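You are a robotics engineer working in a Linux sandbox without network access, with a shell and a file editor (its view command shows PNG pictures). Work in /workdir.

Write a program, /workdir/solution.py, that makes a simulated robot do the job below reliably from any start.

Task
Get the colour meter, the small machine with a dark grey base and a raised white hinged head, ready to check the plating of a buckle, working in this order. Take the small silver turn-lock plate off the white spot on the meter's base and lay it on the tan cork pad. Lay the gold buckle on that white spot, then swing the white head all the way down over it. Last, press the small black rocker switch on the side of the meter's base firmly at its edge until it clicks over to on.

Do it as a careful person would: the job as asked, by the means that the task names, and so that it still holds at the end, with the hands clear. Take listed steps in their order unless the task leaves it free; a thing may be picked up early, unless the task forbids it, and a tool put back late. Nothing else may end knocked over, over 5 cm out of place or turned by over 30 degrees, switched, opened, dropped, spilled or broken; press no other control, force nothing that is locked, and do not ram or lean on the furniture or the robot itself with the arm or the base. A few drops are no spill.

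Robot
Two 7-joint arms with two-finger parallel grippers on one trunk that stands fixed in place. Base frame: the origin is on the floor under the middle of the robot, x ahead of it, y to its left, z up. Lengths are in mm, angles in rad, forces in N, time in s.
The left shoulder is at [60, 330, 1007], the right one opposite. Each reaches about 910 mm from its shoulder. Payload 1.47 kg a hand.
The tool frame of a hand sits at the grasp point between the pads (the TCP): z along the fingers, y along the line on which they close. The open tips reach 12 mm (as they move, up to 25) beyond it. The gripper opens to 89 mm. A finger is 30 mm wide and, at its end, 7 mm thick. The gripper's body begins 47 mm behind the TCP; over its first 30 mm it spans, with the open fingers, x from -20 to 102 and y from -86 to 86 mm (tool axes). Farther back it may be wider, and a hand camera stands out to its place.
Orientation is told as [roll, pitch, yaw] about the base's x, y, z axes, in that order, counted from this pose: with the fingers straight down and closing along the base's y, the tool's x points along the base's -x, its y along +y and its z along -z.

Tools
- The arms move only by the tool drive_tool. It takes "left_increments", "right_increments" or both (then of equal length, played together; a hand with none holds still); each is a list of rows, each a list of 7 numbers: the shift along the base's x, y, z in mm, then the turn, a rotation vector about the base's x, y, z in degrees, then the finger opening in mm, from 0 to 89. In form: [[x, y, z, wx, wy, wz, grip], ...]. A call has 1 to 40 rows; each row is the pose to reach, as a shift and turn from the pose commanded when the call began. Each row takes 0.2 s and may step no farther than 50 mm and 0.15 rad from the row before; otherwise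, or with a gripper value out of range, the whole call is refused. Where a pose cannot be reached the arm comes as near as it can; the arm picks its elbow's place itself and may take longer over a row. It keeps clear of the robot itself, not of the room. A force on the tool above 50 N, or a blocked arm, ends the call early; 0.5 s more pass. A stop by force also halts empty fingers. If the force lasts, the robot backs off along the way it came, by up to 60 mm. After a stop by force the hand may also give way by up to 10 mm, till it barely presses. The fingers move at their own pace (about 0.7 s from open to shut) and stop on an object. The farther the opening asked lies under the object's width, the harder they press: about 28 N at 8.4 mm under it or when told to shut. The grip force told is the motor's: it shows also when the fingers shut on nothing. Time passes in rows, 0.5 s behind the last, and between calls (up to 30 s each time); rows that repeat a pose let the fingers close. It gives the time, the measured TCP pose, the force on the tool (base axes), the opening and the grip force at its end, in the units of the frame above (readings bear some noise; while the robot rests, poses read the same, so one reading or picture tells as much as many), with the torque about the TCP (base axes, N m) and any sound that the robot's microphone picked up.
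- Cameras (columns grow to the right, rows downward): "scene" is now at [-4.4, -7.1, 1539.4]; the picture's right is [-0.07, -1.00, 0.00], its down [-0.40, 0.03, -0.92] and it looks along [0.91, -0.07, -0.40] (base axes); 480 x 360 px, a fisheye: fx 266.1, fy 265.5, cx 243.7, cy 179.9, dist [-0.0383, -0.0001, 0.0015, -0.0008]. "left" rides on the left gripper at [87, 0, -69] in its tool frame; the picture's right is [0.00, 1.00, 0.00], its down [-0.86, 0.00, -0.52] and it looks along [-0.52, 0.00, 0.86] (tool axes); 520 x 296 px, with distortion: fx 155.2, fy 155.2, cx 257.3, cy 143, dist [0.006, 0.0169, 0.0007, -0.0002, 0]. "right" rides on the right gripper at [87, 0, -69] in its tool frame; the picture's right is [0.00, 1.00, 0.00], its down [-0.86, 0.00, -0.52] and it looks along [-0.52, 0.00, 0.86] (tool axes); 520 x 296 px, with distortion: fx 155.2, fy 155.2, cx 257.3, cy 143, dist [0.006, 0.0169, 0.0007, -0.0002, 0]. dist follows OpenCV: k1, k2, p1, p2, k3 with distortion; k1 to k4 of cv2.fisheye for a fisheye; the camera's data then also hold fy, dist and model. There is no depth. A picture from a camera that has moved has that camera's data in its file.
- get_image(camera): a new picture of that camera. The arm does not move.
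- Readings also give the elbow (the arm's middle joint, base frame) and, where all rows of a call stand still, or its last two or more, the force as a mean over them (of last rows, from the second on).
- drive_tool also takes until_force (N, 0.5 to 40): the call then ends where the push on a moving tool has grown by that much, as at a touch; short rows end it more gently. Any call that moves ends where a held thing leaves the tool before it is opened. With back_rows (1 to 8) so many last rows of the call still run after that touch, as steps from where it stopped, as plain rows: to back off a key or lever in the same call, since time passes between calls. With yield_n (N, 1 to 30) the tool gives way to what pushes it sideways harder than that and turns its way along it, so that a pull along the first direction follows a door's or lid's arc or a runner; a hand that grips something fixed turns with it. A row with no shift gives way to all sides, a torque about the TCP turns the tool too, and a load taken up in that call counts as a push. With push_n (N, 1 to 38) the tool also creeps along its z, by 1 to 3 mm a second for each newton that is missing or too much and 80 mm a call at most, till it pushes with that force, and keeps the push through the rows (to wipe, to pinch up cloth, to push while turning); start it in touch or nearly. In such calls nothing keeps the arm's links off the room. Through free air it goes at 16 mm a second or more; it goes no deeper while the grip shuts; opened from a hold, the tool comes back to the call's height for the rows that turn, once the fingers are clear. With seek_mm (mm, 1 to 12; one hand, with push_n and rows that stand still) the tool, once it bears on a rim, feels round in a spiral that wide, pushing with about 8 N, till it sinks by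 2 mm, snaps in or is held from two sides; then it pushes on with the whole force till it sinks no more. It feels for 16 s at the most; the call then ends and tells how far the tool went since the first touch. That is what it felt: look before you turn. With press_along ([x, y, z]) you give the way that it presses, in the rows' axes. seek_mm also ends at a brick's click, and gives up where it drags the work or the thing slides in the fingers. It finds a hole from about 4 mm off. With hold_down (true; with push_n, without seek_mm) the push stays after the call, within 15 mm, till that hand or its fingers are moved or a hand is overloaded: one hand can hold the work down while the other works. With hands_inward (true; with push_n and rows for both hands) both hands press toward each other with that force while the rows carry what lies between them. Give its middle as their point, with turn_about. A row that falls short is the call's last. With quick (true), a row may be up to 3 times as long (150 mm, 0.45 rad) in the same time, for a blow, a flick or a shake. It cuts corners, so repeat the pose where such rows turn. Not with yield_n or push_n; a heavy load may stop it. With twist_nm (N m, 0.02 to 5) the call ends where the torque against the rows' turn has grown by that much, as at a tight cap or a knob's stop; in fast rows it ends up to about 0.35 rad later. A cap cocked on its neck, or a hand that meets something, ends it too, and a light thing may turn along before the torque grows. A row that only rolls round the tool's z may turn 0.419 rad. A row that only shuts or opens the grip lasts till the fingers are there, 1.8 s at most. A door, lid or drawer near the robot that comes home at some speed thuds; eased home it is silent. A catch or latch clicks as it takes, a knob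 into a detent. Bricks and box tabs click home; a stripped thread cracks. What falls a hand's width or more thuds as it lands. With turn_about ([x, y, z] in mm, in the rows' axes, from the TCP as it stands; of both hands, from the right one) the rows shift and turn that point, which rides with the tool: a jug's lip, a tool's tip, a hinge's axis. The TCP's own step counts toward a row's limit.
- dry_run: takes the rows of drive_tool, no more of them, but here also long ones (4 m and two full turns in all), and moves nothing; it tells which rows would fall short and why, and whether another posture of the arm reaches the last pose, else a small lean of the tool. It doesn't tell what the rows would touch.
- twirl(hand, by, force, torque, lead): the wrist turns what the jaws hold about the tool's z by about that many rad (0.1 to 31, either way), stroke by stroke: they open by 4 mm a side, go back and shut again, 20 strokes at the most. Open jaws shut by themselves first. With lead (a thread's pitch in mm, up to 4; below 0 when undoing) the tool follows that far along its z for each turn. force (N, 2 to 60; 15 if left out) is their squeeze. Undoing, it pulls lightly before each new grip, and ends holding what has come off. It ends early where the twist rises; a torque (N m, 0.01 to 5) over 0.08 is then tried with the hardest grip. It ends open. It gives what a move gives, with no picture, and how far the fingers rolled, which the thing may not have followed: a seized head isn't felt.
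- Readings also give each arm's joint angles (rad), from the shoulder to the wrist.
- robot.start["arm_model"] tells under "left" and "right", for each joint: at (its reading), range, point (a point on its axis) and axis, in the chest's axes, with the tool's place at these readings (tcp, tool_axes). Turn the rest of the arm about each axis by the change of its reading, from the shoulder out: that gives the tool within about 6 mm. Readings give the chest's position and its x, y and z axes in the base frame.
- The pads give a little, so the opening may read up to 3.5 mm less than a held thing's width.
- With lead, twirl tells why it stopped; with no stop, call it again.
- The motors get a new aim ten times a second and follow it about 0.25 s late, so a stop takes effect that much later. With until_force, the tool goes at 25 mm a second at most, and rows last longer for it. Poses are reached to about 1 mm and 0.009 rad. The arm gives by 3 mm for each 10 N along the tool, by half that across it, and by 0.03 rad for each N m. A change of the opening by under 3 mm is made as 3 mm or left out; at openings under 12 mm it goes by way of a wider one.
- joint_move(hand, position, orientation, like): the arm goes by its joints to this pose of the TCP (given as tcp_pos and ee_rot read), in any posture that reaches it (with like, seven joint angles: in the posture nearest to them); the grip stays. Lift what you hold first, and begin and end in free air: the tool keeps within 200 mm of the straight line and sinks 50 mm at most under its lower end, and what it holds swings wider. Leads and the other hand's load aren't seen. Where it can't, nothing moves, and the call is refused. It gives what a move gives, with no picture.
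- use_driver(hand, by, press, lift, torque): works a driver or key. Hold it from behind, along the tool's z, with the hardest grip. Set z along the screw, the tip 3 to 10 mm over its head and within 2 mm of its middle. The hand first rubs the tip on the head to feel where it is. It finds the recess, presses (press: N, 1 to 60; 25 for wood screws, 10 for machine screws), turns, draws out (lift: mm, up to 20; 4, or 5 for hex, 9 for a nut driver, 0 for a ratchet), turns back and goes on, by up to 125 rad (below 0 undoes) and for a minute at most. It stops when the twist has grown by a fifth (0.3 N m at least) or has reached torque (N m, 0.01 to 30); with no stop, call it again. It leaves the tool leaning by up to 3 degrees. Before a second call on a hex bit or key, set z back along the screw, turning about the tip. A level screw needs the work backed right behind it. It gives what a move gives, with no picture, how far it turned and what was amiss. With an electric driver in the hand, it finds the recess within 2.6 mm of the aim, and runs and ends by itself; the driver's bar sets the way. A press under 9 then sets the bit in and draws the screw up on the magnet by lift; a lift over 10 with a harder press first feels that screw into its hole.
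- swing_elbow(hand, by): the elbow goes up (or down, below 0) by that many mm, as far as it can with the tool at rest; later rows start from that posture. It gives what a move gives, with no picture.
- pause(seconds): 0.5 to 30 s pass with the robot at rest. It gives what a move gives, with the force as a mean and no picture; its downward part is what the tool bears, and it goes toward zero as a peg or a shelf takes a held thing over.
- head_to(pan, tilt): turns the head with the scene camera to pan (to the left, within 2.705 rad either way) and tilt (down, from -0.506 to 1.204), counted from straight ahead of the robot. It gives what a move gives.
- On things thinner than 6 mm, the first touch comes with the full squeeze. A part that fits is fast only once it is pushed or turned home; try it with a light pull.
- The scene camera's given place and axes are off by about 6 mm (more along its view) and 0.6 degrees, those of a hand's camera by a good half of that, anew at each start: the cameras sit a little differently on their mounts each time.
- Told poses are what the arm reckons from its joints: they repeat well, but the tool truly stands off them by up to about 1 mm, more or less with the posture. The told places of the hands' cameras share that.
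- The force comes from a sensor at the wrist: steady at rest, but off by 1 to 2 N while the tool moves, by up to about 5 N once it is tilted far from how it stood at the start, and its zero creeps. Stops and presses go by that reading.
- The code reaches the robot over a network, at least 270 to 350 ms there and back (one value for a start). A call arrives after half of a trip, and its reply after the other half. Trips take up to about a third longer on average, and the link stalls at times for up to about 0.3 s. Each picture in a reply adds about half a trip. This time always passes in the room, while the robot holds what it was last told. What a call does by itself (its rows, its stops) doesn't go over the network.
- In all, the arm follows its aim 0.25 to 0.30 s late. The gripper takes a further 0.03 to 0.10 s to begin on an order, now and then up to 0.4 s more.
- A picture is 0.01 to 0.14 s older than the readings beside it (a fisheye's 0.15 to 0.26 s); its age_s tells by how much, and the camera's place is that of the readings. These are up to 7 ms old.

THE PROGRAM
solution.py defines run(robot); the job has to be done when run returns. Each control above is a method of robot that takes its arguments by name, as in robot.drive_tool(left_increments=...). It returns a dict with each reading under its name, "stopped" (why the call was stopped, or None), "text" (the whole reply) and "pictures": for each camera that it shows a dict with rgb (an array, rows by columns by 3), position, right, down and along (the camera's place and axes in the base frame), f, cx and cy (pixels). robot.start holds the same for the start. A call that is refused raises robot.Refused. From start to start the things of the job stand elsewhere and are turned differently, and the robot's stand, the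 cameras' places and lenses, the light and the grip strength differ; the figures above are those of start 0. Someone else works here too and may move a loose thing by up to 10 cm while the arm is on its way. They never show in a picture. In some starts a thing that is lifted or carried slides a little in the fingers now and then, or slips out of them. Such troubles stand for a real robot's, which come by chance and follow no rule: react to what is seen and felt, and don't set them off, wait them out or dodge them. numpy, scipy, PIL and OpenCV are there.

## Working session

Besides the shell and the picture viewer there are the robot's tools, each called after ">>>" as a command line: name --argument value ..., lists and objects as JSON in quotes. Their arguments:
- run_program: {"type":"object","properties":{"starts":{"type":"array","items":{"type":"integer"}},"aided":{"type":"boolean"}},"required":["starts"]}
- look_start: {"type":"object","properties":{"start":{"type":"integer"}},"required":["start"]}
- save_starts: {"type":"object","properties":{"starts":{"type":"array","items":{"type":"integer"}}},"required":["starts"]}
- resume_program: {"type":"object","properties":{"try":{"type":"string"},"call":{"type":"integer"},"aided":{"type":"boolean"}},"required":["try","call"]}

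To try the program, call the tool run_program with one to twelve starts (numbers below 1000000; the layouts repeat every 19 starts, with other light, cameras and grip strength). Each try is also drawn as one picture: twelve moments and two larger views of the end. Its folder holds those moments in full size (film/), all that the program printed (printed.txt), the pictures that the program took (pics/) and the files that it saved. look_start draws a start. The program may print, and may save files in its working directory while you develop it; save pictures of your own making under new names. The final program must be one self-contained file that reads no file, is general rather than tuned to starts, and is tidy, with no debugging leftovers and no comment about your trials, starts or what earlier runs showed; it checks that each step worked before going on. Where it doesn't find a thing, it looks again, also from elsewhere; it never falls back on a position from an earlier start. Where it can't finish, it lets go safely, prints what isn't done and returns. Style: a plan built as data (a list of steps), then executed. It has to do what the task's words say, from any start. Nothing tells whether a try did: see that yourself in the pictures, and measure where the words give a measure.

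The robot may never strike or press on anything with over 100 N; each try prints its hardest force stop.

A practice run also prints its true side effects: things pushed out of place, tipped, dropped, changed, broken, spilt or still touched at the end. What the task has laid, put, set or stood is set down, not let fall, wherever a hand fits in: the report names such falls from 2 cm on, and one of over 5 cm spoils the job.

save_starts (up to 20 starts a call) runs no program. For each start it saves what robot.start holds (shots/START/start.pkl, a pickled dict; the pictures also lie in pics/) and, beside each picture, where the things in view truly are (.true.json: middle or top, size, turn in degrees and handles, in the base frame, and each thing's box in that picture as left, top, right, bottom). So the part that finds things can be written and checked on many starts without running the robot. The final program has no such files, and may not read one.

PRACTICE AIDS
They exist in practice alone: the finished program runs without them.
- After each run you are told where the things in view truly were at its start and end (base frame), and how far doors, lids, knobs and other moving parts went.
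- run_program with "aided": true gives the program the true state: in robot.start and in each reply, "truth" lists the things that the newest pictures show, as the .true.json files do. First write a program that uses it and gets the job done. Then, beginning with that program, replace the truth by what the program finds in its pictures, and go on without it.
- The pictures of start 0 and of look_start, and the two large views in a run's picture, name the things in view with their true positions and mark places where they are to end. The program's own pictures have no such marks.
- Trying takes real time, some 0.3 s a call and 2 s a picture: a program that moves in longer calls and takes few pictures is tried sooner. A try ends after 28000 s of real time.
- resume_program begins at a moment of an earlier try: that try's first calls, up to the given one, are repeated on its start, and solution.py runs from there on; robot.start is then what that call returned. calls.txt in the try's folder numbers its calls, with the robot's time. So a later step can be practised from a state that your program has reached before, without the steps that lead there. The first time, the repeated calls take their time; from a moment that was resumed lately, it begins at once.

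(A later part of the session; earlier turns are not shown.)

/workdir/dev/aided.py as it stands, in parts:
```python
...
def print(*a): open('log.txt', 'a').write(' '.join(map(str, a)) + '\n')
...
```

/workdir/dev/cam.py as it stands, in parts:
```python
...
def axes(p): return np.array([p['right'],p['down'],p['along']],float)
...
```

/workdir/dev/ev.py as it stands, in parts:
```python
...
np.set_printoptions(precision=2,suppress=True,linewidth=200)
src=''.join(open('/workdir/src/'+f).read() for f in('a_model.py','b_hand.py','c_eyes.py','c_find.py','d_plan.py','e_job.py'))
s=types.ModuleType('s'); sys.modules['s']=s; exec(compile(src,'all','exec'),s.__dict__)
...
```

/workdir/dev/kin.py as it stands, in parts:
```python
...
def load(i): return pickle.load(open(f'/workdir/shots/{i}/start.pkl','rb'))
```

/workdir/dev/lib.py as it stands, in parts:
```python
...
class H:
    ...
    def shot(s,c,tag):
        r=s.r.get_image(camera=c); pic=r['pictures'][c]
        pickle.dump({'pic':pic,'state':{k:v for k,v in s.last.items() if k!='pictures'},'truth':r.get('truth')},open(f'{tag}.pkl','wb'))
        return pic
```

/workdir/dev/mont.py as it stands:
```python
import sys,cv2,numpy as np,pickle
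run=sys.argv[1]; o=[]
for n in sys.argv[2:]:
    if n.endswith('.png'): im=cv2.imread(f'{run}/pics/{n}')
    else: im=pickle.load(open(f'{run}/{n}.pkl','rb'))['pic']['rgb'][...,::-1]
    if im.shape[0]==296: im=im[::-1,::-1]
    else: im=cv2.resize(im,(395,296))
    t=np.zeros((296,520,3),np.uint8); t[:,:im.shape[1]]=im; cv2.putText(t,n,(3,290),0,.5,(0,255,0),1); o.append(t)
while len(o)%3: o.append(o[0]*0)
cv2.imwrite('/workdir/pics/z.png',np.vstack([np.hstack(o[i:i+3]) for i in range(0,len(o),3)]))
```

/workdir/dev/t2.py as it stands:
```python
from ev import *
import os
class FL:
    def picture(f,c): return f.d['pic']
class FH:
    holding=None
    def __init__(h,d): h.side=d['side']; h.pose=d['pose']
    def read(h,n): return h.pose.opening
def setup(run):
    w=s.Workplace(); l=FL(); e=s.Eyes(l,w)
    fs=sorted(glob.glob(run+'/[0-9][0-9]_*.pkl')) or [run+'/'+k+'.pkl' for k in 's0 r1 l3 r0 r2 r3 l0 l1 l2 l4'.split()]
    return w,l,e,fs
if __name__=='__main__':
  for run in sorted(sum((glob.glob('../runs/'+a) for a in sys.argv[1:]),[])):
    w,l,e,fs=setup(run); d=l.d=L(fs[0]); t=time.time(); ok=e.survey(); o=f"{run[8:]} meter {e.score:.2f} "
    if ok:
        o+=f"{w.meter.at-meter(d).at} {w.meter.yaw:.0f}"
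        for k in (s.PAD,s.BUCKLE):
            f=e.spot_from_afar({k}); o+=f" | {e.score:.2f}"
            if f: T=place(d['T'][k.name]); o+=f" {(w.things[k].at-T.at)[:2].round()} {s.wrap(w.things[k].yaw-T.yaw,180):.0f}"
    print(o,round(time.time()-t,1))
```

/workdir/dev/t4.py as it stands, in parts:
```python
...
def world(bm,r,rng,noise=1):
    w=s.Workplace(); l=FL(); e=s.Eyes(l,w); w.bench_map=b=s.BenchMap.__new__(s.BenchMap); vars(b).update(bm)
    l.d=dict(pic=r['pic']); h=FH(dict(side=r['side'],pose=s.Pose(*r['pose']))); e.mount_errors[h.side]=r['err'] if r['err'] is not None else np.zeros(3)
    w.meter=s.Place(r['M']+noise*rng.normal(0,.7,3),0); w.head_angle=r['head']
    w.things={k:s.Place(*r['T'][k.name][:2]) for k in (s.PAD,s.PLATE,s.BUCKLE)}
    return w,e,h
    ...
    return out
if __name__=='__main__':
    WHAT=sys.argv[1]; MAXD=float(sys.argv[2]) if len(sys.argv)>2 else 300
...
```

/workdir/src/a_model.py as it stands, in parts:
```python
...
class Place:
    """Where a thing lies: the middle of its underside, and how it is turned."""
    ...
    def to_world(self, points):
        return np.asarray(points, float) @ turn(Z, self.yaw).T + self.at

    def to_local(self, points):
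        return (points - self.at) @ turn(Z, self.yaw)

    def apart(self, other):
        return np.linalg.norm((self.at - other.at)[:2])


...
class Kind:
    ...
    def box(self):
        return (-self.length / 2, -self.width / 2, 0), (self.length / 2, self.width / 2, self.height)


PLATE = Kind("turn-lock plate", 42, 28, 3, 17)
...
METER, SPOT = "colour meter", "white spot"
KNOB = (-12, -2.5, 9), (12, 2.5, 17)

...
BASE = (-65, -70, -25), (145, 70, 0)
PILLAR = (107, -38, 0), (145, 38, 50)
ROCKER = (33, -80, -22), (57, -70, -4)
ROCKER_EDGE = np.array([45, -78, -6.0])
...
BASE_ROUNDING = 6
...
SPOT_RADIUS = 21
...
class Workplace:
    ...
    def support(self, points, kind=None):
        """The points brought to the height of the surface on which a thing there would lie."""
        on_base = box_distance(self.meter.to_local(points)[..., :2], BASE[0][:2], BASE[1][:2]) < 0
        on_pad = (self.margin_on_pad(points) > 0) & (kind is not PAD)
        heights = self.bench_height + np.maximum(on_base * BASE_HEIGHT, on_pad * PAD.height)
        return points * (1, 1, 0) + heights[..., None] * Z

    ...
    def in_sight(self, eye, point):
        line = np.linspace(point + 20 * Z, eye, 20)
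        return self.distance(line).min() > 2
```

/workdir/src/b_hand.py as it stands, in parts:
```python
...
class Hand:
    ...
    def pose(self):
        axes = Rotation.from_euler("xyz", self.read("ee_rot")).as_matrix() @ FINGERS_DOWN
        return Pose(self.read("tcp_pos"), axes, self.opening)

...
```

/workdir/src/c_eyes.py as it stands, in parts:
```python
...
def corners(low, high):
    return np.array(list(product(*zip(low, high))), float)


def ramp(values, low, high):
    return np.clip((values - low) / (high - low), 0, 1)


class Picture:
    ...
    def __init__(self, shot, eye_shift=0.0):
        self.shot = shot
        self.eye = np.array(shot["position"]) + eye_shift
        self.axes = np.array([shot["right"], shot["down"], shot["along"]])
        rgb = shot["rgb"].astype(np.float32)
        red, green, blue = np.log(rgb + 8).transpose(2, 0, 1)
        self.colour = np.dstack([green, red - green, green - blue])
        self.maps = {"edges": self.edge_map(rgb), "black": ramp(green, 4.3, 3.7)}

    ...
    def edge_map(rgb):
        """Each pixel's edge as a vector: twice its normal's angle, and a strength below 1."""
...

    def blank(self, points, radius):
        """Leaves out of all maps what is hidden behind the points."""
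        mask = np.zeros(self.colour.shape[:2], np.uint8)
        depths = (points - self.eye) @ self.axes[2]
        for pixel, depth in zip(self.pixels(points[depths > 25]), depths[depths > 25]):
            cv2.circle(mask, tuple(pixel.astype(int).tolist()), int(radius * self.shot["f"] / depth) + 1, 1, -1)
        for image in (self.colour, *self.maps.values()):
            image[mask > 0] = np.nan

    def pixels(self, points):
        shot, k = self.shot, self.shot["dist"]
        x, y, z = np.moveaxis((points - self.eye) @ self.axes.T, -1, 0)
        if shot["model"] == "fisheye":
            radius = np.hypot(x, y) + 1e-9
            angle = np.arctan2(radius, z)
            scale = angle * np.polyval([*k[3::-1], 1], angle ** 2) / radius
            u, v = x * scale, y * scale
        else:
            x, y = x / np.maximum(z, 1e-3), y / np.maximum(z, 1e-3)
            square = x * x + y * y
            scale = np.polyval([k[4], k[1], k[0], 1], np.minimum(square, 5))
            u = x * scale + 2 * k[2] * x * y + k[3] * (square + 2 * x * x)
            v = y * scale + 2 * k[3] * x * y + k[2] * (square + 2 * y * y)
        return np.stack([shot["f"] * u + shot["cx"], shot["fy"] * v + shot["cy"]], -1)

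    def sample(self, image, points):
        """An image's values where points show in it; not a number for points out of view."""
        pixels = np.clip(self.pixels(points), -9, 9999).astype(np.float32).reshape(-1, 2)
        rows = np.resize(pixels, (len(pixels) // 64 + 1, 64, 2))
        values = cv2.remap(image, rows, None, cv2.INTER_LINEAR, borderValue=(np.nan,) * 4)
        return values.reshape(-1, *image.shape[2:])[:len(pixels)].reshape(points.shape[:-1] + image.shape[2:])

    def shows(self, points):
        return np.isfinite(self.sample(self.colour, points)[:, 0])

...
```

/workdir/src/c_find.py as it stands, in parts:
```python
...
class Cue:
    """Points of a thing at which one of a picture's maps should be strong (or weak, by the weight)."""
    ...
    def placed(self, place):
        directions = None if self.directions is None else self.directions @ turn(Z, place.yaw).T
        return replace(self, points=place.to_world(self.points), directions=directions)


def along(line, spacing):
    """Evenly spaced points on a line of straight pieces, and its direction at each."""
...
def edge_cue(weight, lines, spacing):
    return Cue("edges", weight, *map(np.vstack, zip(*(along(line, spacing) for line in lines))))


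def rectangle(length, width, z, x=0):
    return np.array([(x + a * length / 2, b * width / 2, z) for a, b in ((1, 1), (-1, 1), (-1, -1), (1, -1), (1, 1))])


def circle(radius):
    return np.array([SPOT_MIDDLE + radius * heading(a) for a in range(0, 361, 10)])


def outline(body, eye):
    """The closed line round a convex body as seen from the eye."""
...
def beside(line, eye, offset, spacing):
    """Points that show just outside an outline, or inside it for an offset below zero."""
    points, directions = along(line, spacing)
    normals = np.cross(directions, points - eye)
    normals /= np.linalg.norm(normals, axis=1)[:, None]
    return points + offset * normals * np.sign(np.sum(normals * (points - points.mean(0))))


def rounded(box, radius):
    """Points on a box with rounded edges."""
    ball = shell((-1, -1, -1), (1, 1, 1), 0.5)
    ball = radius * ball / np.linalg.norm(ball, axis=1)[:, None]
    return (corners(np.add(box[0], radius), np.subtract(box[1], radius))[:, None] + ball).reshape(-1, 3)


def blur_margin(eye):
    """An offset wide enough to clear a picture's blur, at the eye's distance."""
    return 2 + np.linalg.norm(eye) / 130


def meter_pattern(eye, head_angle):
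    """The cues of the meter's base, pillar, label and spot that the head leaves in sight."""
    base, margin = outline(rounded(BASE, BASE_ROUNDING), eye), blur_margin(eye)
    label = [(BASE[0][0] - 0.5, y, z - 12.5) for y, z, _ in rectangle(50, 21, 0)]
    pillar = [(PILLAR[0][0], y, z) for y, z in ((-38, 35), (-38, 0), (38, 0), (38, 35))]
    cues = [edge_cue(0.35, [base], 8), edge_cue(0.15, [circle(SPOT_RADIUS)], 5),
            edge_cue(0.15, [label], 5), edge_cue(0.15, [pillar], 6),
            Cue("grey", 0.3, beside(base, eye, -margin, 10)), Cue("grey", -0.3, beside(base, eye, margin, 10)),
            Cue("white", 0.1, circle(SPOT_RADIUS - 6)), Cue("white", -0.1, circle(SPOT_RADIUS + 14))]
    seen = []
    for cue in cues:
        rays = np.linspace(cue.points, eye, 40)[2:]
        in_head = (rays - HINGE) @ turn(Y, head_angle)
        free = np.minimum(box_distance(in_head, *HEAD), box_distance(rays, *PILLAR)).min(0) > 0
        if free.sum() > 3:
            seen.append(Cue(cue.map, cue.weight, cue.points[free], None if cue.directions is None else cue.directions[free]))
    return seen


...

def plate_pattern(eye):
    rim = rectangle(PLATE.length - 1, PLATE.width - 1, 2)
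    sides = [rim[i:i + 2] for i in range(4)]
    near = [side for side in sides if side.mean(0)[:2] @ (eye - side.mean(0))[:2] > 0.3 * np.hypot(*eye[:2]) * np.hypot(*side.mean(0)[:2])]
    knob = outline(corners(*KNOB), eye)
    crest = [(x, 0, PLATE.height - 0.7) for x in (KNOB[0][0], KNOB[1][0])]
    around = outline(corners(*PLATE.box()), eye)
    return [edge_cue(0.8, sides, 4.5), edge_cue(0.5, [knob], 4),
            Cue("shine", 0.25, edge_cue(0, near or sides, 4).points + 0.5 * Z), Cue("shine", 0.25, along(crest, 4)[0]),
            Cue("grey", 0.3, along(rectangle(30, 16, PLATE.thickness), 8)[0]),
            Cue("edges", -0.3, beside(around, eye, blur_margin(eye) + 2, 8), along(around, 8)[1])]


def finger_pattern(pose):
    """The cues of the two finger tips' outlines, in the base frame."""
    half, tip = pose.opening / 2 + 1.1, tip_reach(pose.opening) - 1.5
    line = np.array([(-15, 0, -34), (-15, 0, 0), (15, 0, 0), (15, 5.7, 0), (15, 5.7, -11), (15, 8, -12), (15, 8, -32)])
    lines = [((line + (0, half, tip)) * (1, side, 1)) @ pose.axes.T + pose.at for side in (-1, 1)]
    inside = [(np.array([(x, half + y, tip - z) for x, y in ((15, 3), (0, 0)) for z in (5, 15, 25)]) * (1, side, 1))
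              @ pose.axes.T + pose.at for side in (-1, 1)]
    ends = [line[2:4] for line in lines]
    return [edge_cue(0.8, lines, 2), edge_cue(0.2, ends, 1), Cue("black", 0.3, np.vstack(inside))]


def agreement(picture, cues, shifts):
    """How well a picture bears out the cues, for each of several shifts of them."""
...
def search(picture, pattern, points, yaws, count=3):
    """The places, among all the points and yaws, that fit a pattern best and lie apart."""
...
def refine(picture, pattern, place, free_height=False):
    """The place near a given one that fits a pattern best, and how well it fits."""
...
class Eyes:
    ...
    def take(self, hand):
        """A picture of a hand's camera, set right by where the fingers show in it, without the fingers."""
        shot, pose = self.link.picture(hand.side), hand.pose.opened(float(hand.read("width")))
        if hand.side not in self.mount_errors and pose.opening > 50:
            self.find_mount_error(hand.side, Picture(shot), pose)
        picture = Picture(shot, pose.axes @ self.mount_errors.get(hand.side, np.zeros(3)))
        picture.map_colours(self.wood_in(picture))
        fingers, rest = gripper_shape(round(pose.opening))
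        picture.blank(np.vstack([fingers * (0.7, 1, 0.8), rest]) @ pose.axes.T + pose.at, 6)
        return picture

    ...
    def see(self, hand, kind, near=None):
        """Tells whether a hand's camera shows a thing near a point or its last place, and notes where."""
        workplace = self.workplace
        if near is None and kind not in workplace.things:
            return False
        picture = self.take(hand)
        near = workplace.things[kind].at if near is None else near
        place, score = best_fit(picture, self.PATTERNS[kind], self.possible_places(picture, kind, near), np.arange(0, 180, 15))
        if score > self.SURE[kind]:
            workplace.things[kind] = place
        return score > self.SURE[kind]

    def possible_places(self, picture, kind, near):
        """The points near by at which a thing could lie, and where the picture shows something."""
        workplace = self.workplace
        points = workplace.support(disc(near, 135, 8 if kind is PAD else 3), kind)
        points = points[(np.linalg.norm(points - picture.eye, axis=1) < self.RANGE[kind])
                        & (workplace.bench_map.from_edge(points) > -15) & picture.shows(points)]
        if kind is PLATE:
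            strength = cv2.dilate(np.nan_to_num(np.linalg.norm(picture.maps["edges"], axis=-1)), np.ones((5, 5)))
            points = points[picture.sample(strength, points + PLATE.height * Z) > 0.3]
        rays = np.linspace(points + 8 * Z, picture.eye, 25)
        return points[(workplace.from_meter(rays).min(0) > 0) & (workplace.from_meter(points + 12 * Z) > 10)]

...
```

View /workdir/pics/z.png

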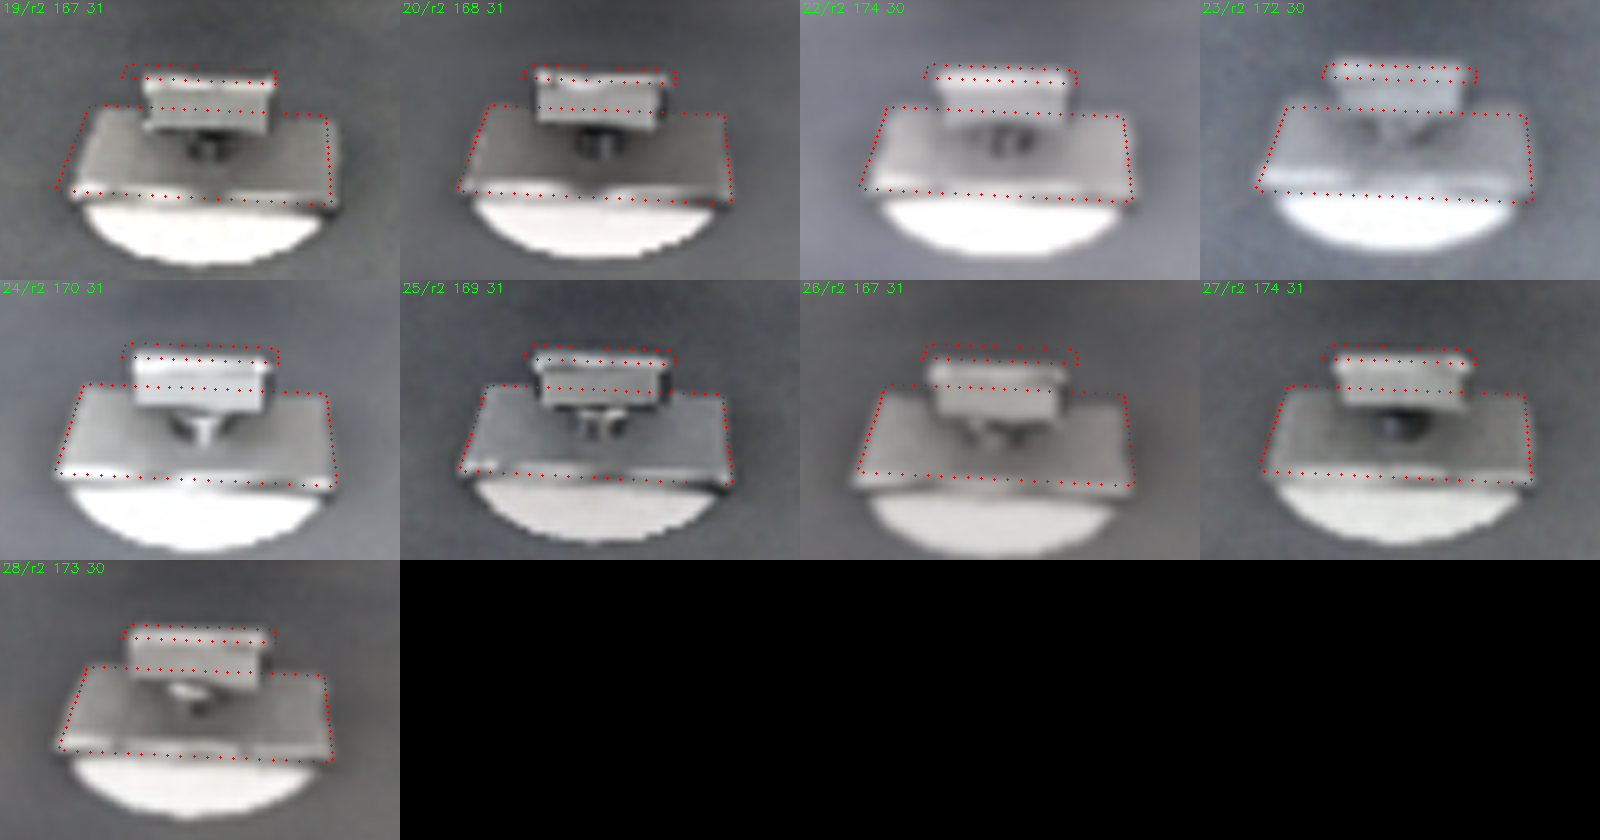

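```bash
cd /workdir/src; python - <<'EOF'
p='c_find.py'; t=open(p).read()
old=t[t.index("def plate_pattern"):t.index("def finger_pattern")]
new='''PW = [0.3, 0.15, 0.2, 0.15, 0.2, 0.2, 0.1, 0.25, 0.25, -0.3, 0.3, -0.3, -1.0, 0, 0]
def plate_pattern(eye):
    rim = rectangle(PLATE.length - 1, PLATE.width - 1, 2)
    sides = sorted((rim[i:i + 2] for i in range(4)), key=lambda side: -side.mean(0) @ eye / np.linalg.norm(side.mean(0)))
    (back, _, low), (front, _, high) = KNOB
    crest, foot = ([(back, 0, z), (front, 0, z)] for z in (high - 0.7, low))
    wide = sorted(corners(*KNOB)[::2], key=lambda c: c @ np.cross(eye, Z))
    ends = [[corner, corner + (high - low) * Z] for corner in (wide[0], wide[-1])]
    around = outline(corners(*PLATE.box()), eye)
    top = along(rectangle(32, 18, PLATE.thickness), 8)[0]
    ring = beside(around, eye, blur_margin(eye) + 2, 8)
    cues = [edge_cue(0, sides[:1], 4.5), edge_cue(0, sides[3:], 4.5), edge_cue(0, sides[1:2], 4.5), edge_cue(0, sides[2:3], 4.5),
            edge_cue(0, [crest], 4), edge_cue(0, ends, 2.5), edge_cue(0, [foot], 4),
            Cue("shine", 0, along(sides[0], 4)[0] + 0.5 * Z), Cue("shine", 0, along(crest, 4)[0]),
            Cue("edges", 0, ring, along(around, 8)[1]),
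            Cue("grey", 0, top), Cue("white", 0, top), Cue("gold", 0, along(rim, 8)[0]), Cue("black", 0, top), Cue("busy", 0, ring)]
    return [replace(cue, weight=w) for cue, w in zip(cues, PW)]


'''
t=t.replace(old,new)
t=t.replace('''        points = points[(np.linalg.norm(points - picture.eye, axis=1) < self.RANGE[kind])
''','''        ranges = np.linalg.norm(points - picture.eye, axis=1)
        points = points[(ranges < self.RANGE[kind]) & (picture.eye[2] - points[:, 2] > 0.28 * ranges)
''')
t=t.replace('''            strength = cv2.dilate(np.nan_to_num(np.linalg.norm(picture.maps["edges"], axis=-1)), np.ones((5, 5)))
''','''            strength = cv2.dilate(np.nan_to_num(picture.maps["busy"]), np.ones((5, 5)))
''')
open(p,'w').write(t)
p='c_eyes.py'; t=open(p).read()
t=t.replace('''        self.maps = {"edges": self.edge_map(rgb), "black": ramp(green, 4.3, 3.7)}''','''        edges = self.edge_map(rgb)
        self.maps = {"edges": edges, "busy": np.linalg.norm(edges, axis=-1), "black": ramp(green, 4.3, 3.7)}''')
open(p,'w').write(t)
p='a_model.py'; t=open(p).read()
t=t.replace("KNOB = (-12, -2.5, 9), (12, 2.5, 17)","KNOB = (-10.5, -2.3, 8.5), (10.5, 2.3, 16.5)"); open(p,'w').write(t)
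EOF
cd ../dev; cat > fit4.py <<'EOF'
from t4 import *
import t4
def feats(P,pl):
    return [s.agreement(P,[s.replace(c,weight=1).placed(pl)],np.zeros((1,3)))[0] for c in s.plate_pattern(pl.to_local(P.eye))]
def job(c):
    run,bm,R=c; rng=np.random.default_rng(0); out=[]; k=s.PLATE
    for r in R:
        w,e,h=world(bm,r,rng); p=w.things[k]; P=e.take(h); v=P.eye-p.at; dist=np.linalg.norm(v)
        if abs(p.at[2]-w.support(p.at,k)[2])>3.5: continue
        vis=r['T'][k.name][2] and dist<290 and v[2]/dist>.29 and P.shows(p.to_world(s.corners(*k.box()))).all() and w.in_sight(P.eye,p.at)
        if vis:
            m,sc=s.refine(P,s.plate_pattern,s.Place(w.support(p.at,k),p.yaw))
            out.append((1,feats(P,m),r['f'],np.r_[m.at-p.at,m.yaw-p.yaw]))
        pts=e.possible_places(P,k,p.at if vis else w.support(P.eye+P.axes[2]*120*[1,1,0]))
        pts=pts[np.linalg.norm(pts-p.at,axis=1)>14]
        if len(pts):
            for q in s.search(P,s.plate_pattern,pts,np.arange(0,180,15),3):
                m,sc=s.refine(P,s.plate_pattern,q)
                if m.apart(p)>14: out.append((0,feats(P,m),r['f'],m.apart(p)))
    return out
if __name__=='__main__':
    D=pickle.load(open('/tmp/D.pkl','rb')) if os.path.exists('/tmp/D.pkl') else []
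    for it in range(int(sys.argv[1])):
        N=sum(Pool(2).map(job,C,1),[]); D=[d for d in D if not d[0]]+N; pickle.dump(D,open('/tmp/D.pkl','wb'))
        sc=np.array([d[1] for d in N])@s.PW; y=np.array([d[0] for d in N])>0; E=np.array([d[3] for d in N if d[0]])
        print('pos',y.sum(),np.percentile(sc[y],[0,2,10,50]),'neg',np.percentile(sc[~y],[50,90,99,100]),'err',E.mean(0),E.std(0),abs(E).max(0))
        Xf=np.array([d[1] for d in D]); y=np.array([d[0] for d in D])*2-1.; wt=np.where(y>0,1/(y>0).sum(),3/(y<0).sum())
        print('mean+',Xf[y>0].mean(0),'\nmean-',Xf[y<0].mean(0))
        f=lambda v:(wt*np.logaddexp(0,-y*(20*(Xf@v[:-1]-v[-1])))).sum()+.15*(v[:-1]**2).sum()
        v=s.minimize(f,np.r_[s.PW,.7]).x; print('w',v.round(2).tolist()); s.PW[:]=v[:-1]
        sc=Xf@s.PW; print('  refit pos',np.percentile(sc[y>0],[0,2,10,50]),'neg',np.percentile(sc[y<0],[50,90,99,100]),flush=True)
EOF
rm -f /tmp/D.pkl; time python fit4.py 3
```

```text
pos 144 [0.36 0.53 0.73 0.92] neg [0.61 0.71 0.81 0.93] err [ 0.11 -0.37  0.14 -0.75] [2.16 1.59 0.42 2.53] [6.42 6.18 1.37 9.92]
mean+ [0.58 0.24 0.48 0.41 0.6  0.26 0.29 0.18 0.35 0.13 0.95 0.11 0.01 0.02 0.28] 
mean- [ 0.48  0.13  0.02  0.14  0.34 -0.06  0.18  0.18  0.04 -0.04  0.83  0.01  0.    0.09  0.29]
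w [0.24, 0.21, 0.28, 0.28, 0.23, 0.27, 0.05, 0.14, 0.25, 0.24, 0.17, 0.14, 0.08, -0.08, -0.04, 0.73]
  refit pos [0.71 0.74 0.82 0.97] neg [0.42 0.56 0.7  0.74]
pos 144 [0.72 0.77 0.83 0.98] neg [0.56 0.68 0.86 1.03] err [-0.3  -0.39  0.14 -0.58] [2.31 1.5  0.42 2.23] [8.03 6.06 1.37 8.98]
mean+ [0.58 0.24 0.47 0.44 0.59 0.27 0.29 0.12 0.39 0.14 0.95 0.12 0.01 0.02 0.28] 
mean- [ 0.4   0.2   0.15  0.24  0.38 -0.09  0.21  0.12  0.06  0.02  0.68  0.16  0.04  0.07  0.27]
w [0.33, 0.19, 0.26, 0.32, 0.27, 0.29, 0.03, 0.07, 0.23, 0.12, 0.28, 0.08, -0.07, -0.1, -0.04, 0.88]
  refit pos [0.85 0.87 0.96 1.12] neg [0.59 0.73 0.83 0.92]
Still running in the background as job /tmp/bash_jobs.1000/2ffcdc041059 (pid 3101).
```

```bash
tail -6 /tmp/bash_jobs.1000/2ffcdc041059/stdout; cd /workdir/dev; python - <<'EOF'
import pickle,numpy as np
np.set_printoptions(precision=2,suppress=True,linewidth=200)
D=pickle.load(open('/tmp/D.pkl','rb'))
W=np.array([.3,.2,.3,.3,.25,.3,0,.1,.25,0,.3,0,-.5,-.1,0])
for d in sorted([d for d in D if d[0]],key=lambda d:d[1]@W)[:8]: print('+',d[2],round(d[1]@W,2),np.array(d[1]))
for d in sorted([d for d in D if not d[0]],key=lambda d:-(d[1]@W))[:25]: print('-',d[2],round(d[1]@W,2),round(d[3]),np.array(d[1]))
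EOF
```

```text
  refit pos [0.85 0.87 0.96 1.12] neg [0.59 0.73 0.83 0.92]
pos 144 [0.86 0.87 0.96 1.12] neg [0.65 0.75 0.84 0.93] err [-0.47 -0.37  0.14 -0.49] [2.35 1.53 0.42 2.24] [7.97 6.25 1.37 9.58]
mean+ [0.59 0.23 0.46 0.44 0.59 0.27 0.29 0.07 0.4  0.14 0.95 0.12 0.01 0.02 0.28] 
mean- [ 0.39  0.18  0.17  0.27  0.39 -0.08  0.19  0.09  0.06  0.03  0.71  0.15  0.04  0.07  0.27]
w [0.35, 0.18, 0.25, 0.31, 0.27, 0.31, 0.02, 0.01, 0.25, 0.11, 0.29, 0.08, -0.07, -0.1, -0.06, 0.89]
  refit pos [0.86 0.88 0.98 1.13] neg [0.62 0.74 0.84 0.93]
+ 013_start26/07_plate.pkl 0.72 [ 0.59  0.14  0.31  0.42  0.68  0.11  0.17 -0.17 -0.04  0.09  0.76  0.54  0.21  0.    0.29]
+ 013_start22/07_plate.pkl 0.79 [ 0.59  0.39  0.42  0.48  0.55 -0.13  0.37  0.08  0.01  0.04  0.71  0.28  0.11  0.    0.25]
+ 013_start19/07_plate.pkl 0.8 [ 0.6   0.47  0.56  0.42  0.53 -0.08  0.29 -0.02  0.13  0.12  0.56  0.59  0.16  0.    0.24]
+ 013_start23/07_plate.pkl 0.81 [ 0.57  0.37  0.54  0.34  0.6  -0.11  0.3  -0.08 -0.01  0.19  0.76  0.37  0.07  0.    0.41]
+ 013_start21/07_plate.pkl 0.83 [ 0.69  0.12  0.4   0.42  0.75  0.03  0.09 -0.36 -0.03  0.06  0.84  0.6   0.1   0.    0.21]
+ 010_start22/r1.pkl 0.84 [ 0.52  0.1   0.02  0.39  0.6  -0.23  0.09  0.06  0.61  0.24  1.    0.01  0.    0.    0.35]
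+ 013_start20/07_plate.pkl 0.86 [ 0.6   0.38  0.51  0.53  0.53 -0.23  0.37 -0.25  0.16  0.11  0.85  0.19  0.09  0.    0.25]
+ 013_start21/14_meter.pkl 0.86 [ 0.53  0.39  0.4   0.58  0.59 -0.12  0.38  0.21  0.    0.12  0.74  0.32  0.06  0.    0.25]
- 014_start29/09_plate.pkl 0.93 34 [ 0.73  0.39  0.46 -0.24  0.38  0.02  0.35  0.6   0.41  0.05  1.    0.    0.    0.    0.36]
- 014_start29/09_plate.pkl 0.93 34 [ 0.74  0.39  0.46 -0.24  0.38  0.02  0.35  0.59  0.42  0.05  1.    0.    0.    0.    0.36]
- 013_start24/14_meter.pkl 0.88 240 [ 0.52 -0.18  0.45  0.71  0.83  0.    0.21 -0.2   0.1  -0.09  1.    0.    0.    0.99  0.31]
- 010_start19/l4.pkl 0.88 70 [ 0.12  0.68  0.31  0.72  0.61 -0.18  0.41  0.01  0.6   0.27  0.48  0.53  0.    0.    0.38]
- 013_start23/11_meter.pkl 0.87 276 [ 0.08  0.15  0.83  0.58  0.42 -0.11  0.19  0.01  0.08  0.06  1.    0.    0.    0.    0.38]
- 013_start23/11_meter.pkl 0.87 276 [ 0.08  0.15  0.83  0.58  0.42 -0.11  0.19  0.01  0.08  0.01  1.    0.    0.    0.    0.38]
- 014_start29/03_plate.pkl 0.87 36 [ 0.02  0.34  0.65  0.02  0.74 -0.4   0.35 -0.    0.92  0.04  1.    0.    0.    0.    0.34]
- 014_start29/03_plate.pkl 0.87 35 [ 0.02  0.34  0.65  0.01  0.74 -0.4   0.35 -0.    0.91  0.05  1.    0.    0.    0.    0.34]
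- 014_start29/09_plate.pkl 0.87 34 [ 0.75  0.39 -0.24  0.49  0.39 -0.16  0.34  0.66  0.29 -0.03  1.    0.    0.    0.    0.34]
- 010_start19/l4.pkl 0.86 70 [ 0.11  0.7   0.28  0.73  0.61 -0.17  0.43  0.    0.63  0.25  0.43  0.59  0.    0.    0.39]
- 014_start29/03_plate.pkl 0.86 35 [ 0.05  0.38  0.59 -0.05  0.75 -0.4   0.36  0.    0.95  0.05  1.    0.    0.    0.    0.33]
- 014_start29/17_plate.pkl 0.85 72 [ 0.79  0.12  0.58  0.19  0.45 -0.36  0.09  0.2   0.15  0.12  1.    0.08  0.    0.    0.22]
- 013_start24/07_plate.pkl 0.84 137 [ 0.76  0.13  0.7   0.14  0.36 -0.17  0.16 -0.01 -0.01  0.13  1.    0.15  0.    0.    0.42]
- 013_start19/15_meter.pkl 0.84 252 [ 0.55 -0.09  0.28  0.6   0.79 -0.06  0.08 -0.04  0.2  -0.03  1.    0.    0.    1.    0.31]
- 013_start24/07_plate.pkl 0.84 138 [ 0.76  0.13  0.68  0.12  0.39 -0.17  0.15 -0.01 -0.01  0.14  1.    0.13  0.    0.    0.43]
- 014_start29/11_plate.pkl 0.84 53 [ 0.74  0.04 -0.14  0.56  0.51  0.03  0.12  0.44 -0.   -0.    1.    0.    0.    0.    0.22]
- 014_start29/11_plate.pkl 0.83 52 [ 0.73  0.05 -0.13  0.53  0.5   0.02  0.11  0.54 -0.    0.02  1.    0.    0.    0.    0.22]
- 014_start29/17_plate.pkl 0.83 72 [ 0.76  0.09  0.51  0.15  0.47 -0.36  0.13  0.56  0.1   0.1   1.    0.04  0.    0.    0.24]
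- 014_start29/17_plate.pkl 0.83 80 [ 0.27  0.16  0.73  0.13  0.79 -0.19  0.31  0.11  0.05  0.16  0.99  0.17  0.    0.    0.33]
- 014_start29/17_plate.pkl 0.83 80 [ 0.26  0.16  0.72  0.13  0.79 -0.16  0.32  0.1   0.03  0.15  0.99  0.17  0.    0.    0.34]
- 013_start26/14_meter.pkl 0.83 280 [ 0.4  -0.1   0.31  0.66  0.76  0.08  0.4  -0.17  0.13  0.04  1.    0.    0.    0.91  0.25]
- 014_start29/11_plate.pkl 0.82 52 [ 0.71  0.06 -0.08  0.48  0.47  0.02  0.08  0.59  0.   -0.01  1.    0.    0.    0.    0.23]
- 014_start31/06_plate.pkl 0.82 52 [0.54 0.22 0.18 0.28 0.48 0.18 0.37 0.02 0.02 0.07 1.   0.   0.   0.   0.33]
- 014_start31/06_plate.pkl 0.82 52 [0.54 0.21 0.18 0.28 0.49 0.18 0.37 0.01 0.02 0.07 1.   0.   0.   0.   0.33]
- 013_start23/11_meter.pkl 0.82 298 [ 0.09  0.58 -0.03  0.04  0.78 -0.18  0.4   0.    0.94  0.18  1.    0.    0.    0.    0.33]
```

```bash
cd /workdir/src; python - <<'EOF'
p='c_eyes.py'; t=open(p).read()
old=t[t.index("    def blank(self"):t.index("    def pixels(self")]
new='''    def covered(self, points, radius, blur=1):
        """The pixels on which balls round the points show."""
        mask = np.zeros(self.colour.shape[:2], np.uint8)
        depths = (points - self.eye) @ self.axes[2]
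        for pixel, depth in zip(self.pixels(points[depths > 25]), depths[depths > 25]):
            cv2.circle(mask, tuple(np.rint(pixel).astype(int).tolist()), int(radius * self.shot["f"] / depth) + blur, 1, -1)
        return mask > 0

    def blank(self, points):
        """Leaves out of all maps what is hidden behind the points."""
        hidden = self.covered(points, 6)
        for image in (self.colour, *self.maps.values()):
            image[hidden] = np.nan

    def discount(self, points):
        """Weakens the edges at points where they are known to belong to something else."""
        known = self.covered(points, 1.5, 2)
        for name in ("edges", "busy", "shine"):
            self.maps[name][known] *= 0.25

'''
t=t.replace(old,new); open(p,'w').write(t)
p='c_find.py'; t=open(p).read()
t=t.replace("@ pose.axes.T + pose.at, 6)","@ pose.axes.T + pose.at)")
t=t.replace('''        picture = self.take(hand)
        near = workplace''','''        picture = self.take(hand)
        if kind is PLATE:
            picture.discount(self.meter_edges(picture))
        near = workplace''')
t=t.replace('''    def possible_places(self''','''    def meter_edges(self, picture):
        """Points on the edges that the meter itself shows."""
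        meter = self.workplace.meter
        eye = meter.to_local(picture.eye)
        lines = [outline(rounded(BASE, BASE_ROUNDING), eye), rectangle(206, 136, -2, 40), outline(corners(*PILLAR), eye), LABEL]
        white = picture.sample(picture.maps["white"], meter.to_world(circle(SPOT_RADIUS - 3))) > 0.8
        return meter.to_world(np.vstack([along(line, 2)[0] for line in lines] + [circle(SPOT_RADIUS)[white]]))

    def possible_places(self''')
t=t.replace('''    label = [(BASE[0][0] - 0.5, y, z - 12.5) for y, z, _ in rectangle(50, 21, 0)]
''','').replace("edge_cue(0.15, [label], 5)","edge_cue(0.15, [LABEL], 5)")
t=t.replace("PW = [0.3, 0.15, 0.2, 0.15, 0.2, 0.2, 0.1, 0.25, 0.25, -0.3, 0.3, -0.3, -1.0, 0, 0]","PW = [.3,.2,.3,.3,.25,.3,0,.1,.25,0,.3,0,-.5,-.1,0]")
open(p,'w').write(t)
p='a_model.py'; t=open(p).read()
t=t.replace("ROCKER = (33","LABEL = [(-65.5, y, z) for y, z in ((25, -2), (-25, -2), (-25, -23), (25, -23), (25, -2))]\nROCKER = (33"); open(p,'w').write(t)
EOF
cd ../dev; sed -i 's/P=e.take(h); v=/P=e.take(h); P.discount(e.meter_edges(P)); v=/' fit4.py; rm /tmp/D.pkl;  time python fit4.py 2
```

```text
pos 144 [0.71 0.81 0.94 1.1 ] neg [0.56 0.68 0.76 0.82] err [-0.17 -0.41  0.14 -0.42] [2.08 1.5  0.42 2.08] [6.56 6.26 1.37 7.93]
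mean+ [0.58 0.23 0.47 0.41 0.59 0.25 0.24 0.09 0.38 0.08 0.95 0.11 0.01 0.02 0.2 ] 
mean- [ 0.29  0.14  0.18  0.21  0.33 -0.01  0.14  0.03  0.05  0.04  0.81  0.09  0.01  0.06  0.22]
w [0.34, 0.19, 0.29, 0.32, 0.3, 0.24, 0.03, 0.1, 0.24, 0.08, 0.26, 0.04, 0.03, -0.1, -0.06, 0.84]
  refit pos [0.81 0.88 0.94 1.08] neg [0.55 0.67 0.76 0.84]
pos 144 [0.86 0.88 0.94 1.09] neg [0.57 0.69 0.87 1.05] err [-0.16 -0.42  0.14 -0.39] [2.14 1.49 0.42 2.07] [8.15 6.28 1.37 8.1 ]
mean+ [0.58 0.22 0.46 0.42 0.59 0.25 0.25 0.09 0.38 0.09 0.95 0.11 0.01 0.02 0.2 ] 
mean- [ 0.31  0.15  0.18  0.23  0.35 -0.05  0.17  0.03  0.07  0.04  0.76  0.09  0.05  0.06  0.22]
w [0.33, 0.17, 0.25, 0.33, 0.3, 0.26, 0.04, 0.08, 0.23, 0.06, 0.29, 0.07, -0.11, -0.11, -0.08, 0.86]
  refit pos [0.87 0.88 0.95 1.11] neg [0.57 0.69 0.77 0.87]
real	6m59.557s
user	13m20.917s
sys	0m0.719s
```

```bash
cd /workdir; grep -h felt runs/013_*/log.txt runs/014_*/log.txt | tr -d '\n'; echo; cat runs/013_start20/log.txt; cat runs/013_start20/trace.txt | cut -c1-175 | sed 's/ r=\[[^]]*\]//' | sed 's/q=.*//' ; grep -h "uf=4.5" runs/013_*/trace.txt | sed 's/q=\[[^]]*\]//' | cut -c1-260
```

```text
  felt -1.2  felt -0.6  felt -0.4  felt -0.9  felt -0.9  felt -1.5  felt -0.1  felt -1.1  felt -0.2  felt -0.7  felt -0.9  felt -1.0  felt -1.4  felt -0.1  felt -0.9  felt -1.7  felt -1.1  felt -0.9  felt -0.6  felt -0.8  felt -0.8  felt -0.8  felt -0.8  felt -1.4  felt -1.5  felt -1.5
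  [1] t=6.5 turn-lock plate rel [0. 0. 0.] -90.0 tilt 0 moved None
  [1] t=6.5 cork pad rel [ -65. -332.  -25.] 103.0 tilt 0 moved None
  [1] t=6.5 buckle rel [ 98. 383. -25.] 75.0 tilt 0 moved None
Done: find the meter, the pad and the buckle.
   grasp right  az 0 tilt 35 w 60 way 1 gaps [12. 25.] 0.5s
  felt -0.4
  in hand [ 0.7  0.8 -1.7] tilt 2 w 41.9
Done: lay the turn-lock plate on the cork pad.
   grasp left  az 75 tilt 35 w 55 way 1 gaps [12. 25.] 0.7s
  [10] t=53.0 buckle rel [ 36. 379. -25.] 47.0 tilt 0 moved [-62.  -4.   0.]
   grasp left  az 47 tilt 35 w 55 way 1 gaps [12. 25.] 0.3s
  felt -0.9
  !! 65.7 drive_tool left stopped in row 5 (left hand): the held thing left the tool; the commanded pose is now the measured one None 
  [12] t=67.7 buckle rel [ 37. 376. -25.] 47.0 tilt 0 moved [ 5. 41.  0.]
   grasp left  az 47 tilt 35 w 55 way 1 gaps [12. 25.] 0.4s
  felt -0.9
  in hand [-0.1 -0.2  0.4] tilt 0 w 36.8
Done: lay the buckle on the white spot.
  head 2.0
Done: swing the head down over the buckle.
  !! 135.2 drive_tool right stopped in row 16 (right hand): the force on the tool changed by as much as was asked; the commanded pose now lies on the row's line, as far along as the tool got click 
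Done: press the rocker switch on.
Done: take the hands clear.
2.4 joint_move left n= uf= p=[279.7, 500.6, 1179.6] F=[-0.3, 0.1, 0.0] w=88.8 
4.9 joint_move right n= uf= p=[279.9, -499.8, 1180.0] F=[0.1, 0.1, -0.2] w=88.8 
6.5 head_to right n= uf= p=[279.9, -499.6, 1180.1] F=[0.1, -0.2, 0.1] w=88.8 
9.0 joint_move right n= uf= p=[380.4, -330.2, 1179.9] F=[-0.4, -0.3, 0.0] w=88.8 
12.9 drive_tool right n=14 uf= p=[539.9, -49.3, 1125.9] F=[-0.2, -0.1, 0.0] w=60.0 
16.6 drive_tool right n=3 uf= p=[565.7, -50.6, 1075.5] F=[-0.2, -0.2, 0.1] w=60.0 
19.1 drive_tool right n=2 uf=3 p=[584.8, -50.0, 1059.9] F=[-0.3, -0.5, -0.1] w=60.0 
21.3 drive_tool right n=10 uf=3 p=[585.6, -50.2, 1051.2] F=[-0.3, -0.4, 0.8] w=60.0 
22.4 drive_tool right n=1 uf= p=[585.8, -50.1, 1051.8] F=[-0.3, -0.4, -0.1] w=60.0 
24.2 drive_tool right n=2 uf= p=[585.9, -49.5, 1053.6] F=[-0.6, -1.1, 2.7] w=41.9 
28.8 drive_tool right n=18 uf= p=[520.2, -383.2, 1063.3] F=[-0.2, -0.4, -0.6] w=41.9 
33.6 drive_tool right n=20 uf=3 p=[520.8, -382.4, 1037.6] F=[-0.4, -0.4, 0.5] w=41.9 
34.7 drive_tool right n=1 uf= p=[520.9, -382.4, 1037.6] F=[-0.6, -0.4, 0.2] w=41.9 
36.2 drive_tool right n=2 uf= p=[520.9, -382.4, 1037.7] F=[-0.3, -0.3, 0.0] w=56.0 
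38.2 drive_tool right n=5 uf= p=[453.8, -359.1, 1112.9] F=[-0.5, 0.0, 0.3] w=56.0 
41.0 drive_tool right n=6 uf= p=[380.6, -329.6, 1180.5] F=[-0.3, -0.3, -0.2] w=56.0 
42.7 joint_move left n= uf= p=[379.9, 330.1, 1179.8] F=[-0.4, 0.1, 0.2] w=88.8 
47.0 drive_tool left n=17 uf= p=[540.8, -50.6, 1125.6] F=[-0.4, -0.2, 0.1] w=60.0 
53.0 drive_tool left n=16 uf= p=[677.7, 313.4, 1052.4] F=[-0.1, -0.2, 0.3] w=54.7 
56.1 drive_tool left n=5 uf= p=[606.6, 314.8, 1050.2] F=[-0.5, 0.0, 0.2] w=54.7 
58.6 drive_tool left n=1 uf=3 p=[621.7, 329.4, 1035.8] F=[-0.3, -0.1, 0.1] w=54.7 
61.0 drive_tool left n=10 uf=3 p=[621.1, 328.0, 1026.5] F=[-0.5, 0.1, 1.2] w=54.7 
62.2 drive_tool left n=1 uf= p=[621.2, 328.1, 1027.4] F=[-0.3, 0.1, 0.5] w=54.7 
63.9 drive_tool left n=2 uf= p=[621.2, 328.3, 1028.8] F=[-0.3, 0.2, 2.9] w=36.8 
65.7 drive_tool left n=22 uf= p=[616.8, 284.6, 1064.3] F=[-0.4, 0.1, 0.2] w=0.0 
67.7 drive_tool left n=5 uf= p=[564.1, 238.1, 1139.4] F=[-0.4, -0.2, -0.2] w=0.0 
70.5 drive_tool left n=5 uf= p=[608.4, 311.8, 1051.5] F=[-0.3, -0.1, 0.4] w=55.2 
73.0 drive_tool left n=2 uf=3 p=[622.1, 325.5, 1035.5] F=[-0.4, -0.2, 0.2] w=55.2 
75.4 drive_tool left n=10 uf=3 p=[621.9, 325.1, 1026.5] F=[-0.3, -0.2, 1.3] w=55.2 
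76.5 drive_tool left n=1 uf= p=[621.7, 324.9, 1027.6] F=[-0.4, -0.2, 0.4] w=55.2 
78.3 drive_tool left n=2 uf= p=[622.0, 325.1, 1028.6] F=[-0.2, 0.2, 2.9] w=36.8 
83.4 drive_tool left n=21 uf= p=[584.4, -49.8, 1064.2] F=[-0.4, 0.0, -0.2] w=36.8 
86.7 drive_tool left n=12 uf=3 p=[584.4, -49.9, 1053.8] F=[-0.5, 0.1, 0.9] w=36.8 
87.8 drive_tool left n=1 uf= p=[584.5, -50.1, 1053.8] F=[-0.4, -0.1, 0.5] w=36.8 
89.3 drive_tool left n=2 uf= p=[584.1, -49.1, 1053.7] F=[-0.4, -0.2, 0.1] w=50.9 
91.4 drive_tool left n=5 uf= p=[513.7, -50.0, 1129.5] F=[-0.4, -0.2, 0.2] w=50.9 
96.2 drive_tool left n=16 uf= p=[554.4, -49.0, 1268.1] F=[-0.2, -0.2, -0.2] w=40.0 
98.9 drive_tool left n=9 uf=5 p=[590.0, -50.7, 1243.2] F=[-0.7, -0.4, 0.0] w=40.0 
100.4 drive_tool left n=2 uf= p=[590.0, -50.6, 1243.1] F=[-0.7, -0.5, 0.1] w=14.1 
108.2 drive_tool left n=23 uf=12 p=[501.4, -49.5, 1110.3] F=[-0.4, -0.4, -0.6] w=14.1 
113.5 drive_tool left n=28 uf=4 p=[501.3, -50.2, 1076.4] F=[0.3, -0.5, 1.1] w=14.1 
115.1 drive_tool left n=2 uf= p=[501.3, -50.2, 1076.4] F=[-0.5, -0.5, 0.1] w=40.0 
116.7 drive_tool left n=3 uf= p=[451.2, -49.7, 1110.2] F=[-0.2, 0.1, 0.0] w=40.0 
121.7 drive_tool left n=17 uf= p=[380.4, 329.2, 1180.1] F=[-0.2, -0.5, 0.3] w=40.0 
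125.0 drive_tool right n=12 uf= p=[585.8, -152.7, 1119.6] F=[-0.1, -0.3, 0.0] w=60.0 
128.9 drive_tool right n=12 uf= p=[624.4, -174.5, 1056.0] F=[-0.2, -0.2, 0.2] w=0.0 
131.1 drive_tool right n=6 uf=3 p=[624.9, -164.1, 1030.6] F=[-0.3, -0.2, 0.1] w=0.0 
135.2 drive_tool right n=20 uf=4.5 p=[625.6, -153.2, 1032.9] F=[0.0, -1.3, 0.0] w=0.0 
136.3 drive_tool right n=1 uf= p=[624.1, -163.3, 1030.1] F=[-0.3, 0.0, -0.2] w=0.0 
137.8 drive_tool right n=3 uf= p=[625.4, -175.3, 1056.4] F=[-0.1, -0.3, 0.3] w=0.0 
141.6 drive_tool right n=14 uf= p=[379.8, -330.1, 1180.0] F=[-0.2, -0.2, -0.3] w=0.0 
143.7 joint_move left n= uf= p=[280.1, 500.0, 1179.4] F=[0.0, 0.0, 0.3] w=40.0 
145.5 joint_move right n= uf= p=[279.8, -499.8, 1180.4] F=[0.1, -0.3, 0.1] w=0.0 
123.7 drive_tool right n=20 uf=4.5 p=[775.5, -55.0, 1033.4] r=[0.794, 0.002, -0.787] F=[1.8, 2.7, 2.6] w=0.0   stopped in row 13 (right hand): the force on the tool changed by as much as was asked; the commanded pose now lies on the row's line, as far along as
135.2 drive_tool right n=20 uf=4.5 p=[625.6, -153.2, 1032.9] r=[0.785, 0.005, -0.783] F=[0.0, -1.3, 0.0] w=0.0  click stopped in row 16 (right hand): the force on the tool changed by as much as was asked; the commanded pose now lies on the row's line, as far a
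135.1 drive_tool right n=20 uf=4.5 p=[675.3, -53.3, 1032.5] r=[0.785, 0.0, -0.785] F=[0.4, -1.5, 0.1] w=0.0  click stopped in row 13 (right hand): the force on the tool changed by as much as was asked; the commanded pose now lies on the row's line, as far alon
125.5 drive_tool right n=20 uf=4.5 p=[775.7, -52.6, 1032.1] r=[0.782, 0.0, -0.786] F=[0.0, -2.0, 0.0] w=0.0  click stopped in row 16 (right hand): the force on the tool changed by as much as was asked; the commanded pose now lies on the row's line, as far alon
137.3 drive_tool right n=20 uf=4.5 p=[725.1, -3.1, 1031.7] r=[0.791, 0.0, -0.787] F=[0.4, -1.7, 0.8] w=0.0  click stopped in row 16 (right hand): the force on the tool changed by as much as was asked; the commanded pose now lies on the row's line, as far along
135.8 drive_tool right n=20 uf=4.5 p=[674.8, -3.0, 1032.3] r=[0.784, 0.002, -0.787] F=[-0.7, -2.1, 0.2] w=0.0  click stopped in row 16 (right hand): the force on the tool changed by as much as was asked; the commanded pose now lies on the row's line, as far al
120.6 drive_tool right n=21 uf=4.5 p=[725.7, -3.2, 1032.5] r=[0.785, 0.007, -0.785] F=[-0.2, -1.6, 0.3] w=0.0  click stopped in row 17 (right hand): the force on the tool changed by as much as was asked; the commanded pose now lies on the row's line, as far al
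146.3 drive_tool right n=20 uf=4.5 p=[775.5, -2.5, 1032.3] r=[0.787, -0.005, -0.789] F=[0.3, -1.0, 1.3] w=0.0  click stopped in row 16 (right hand): the force on the tool changed by as much as was asked; the commanded pose now lies on the row's line, as far al
```

```bash
cd /workdir; python dev/mont.py runs/013_start20 $(cd runs/013_start20; ls *.pkl | sed 's/.pkl//' | tail -n +2)
```

```text
(no output)
```

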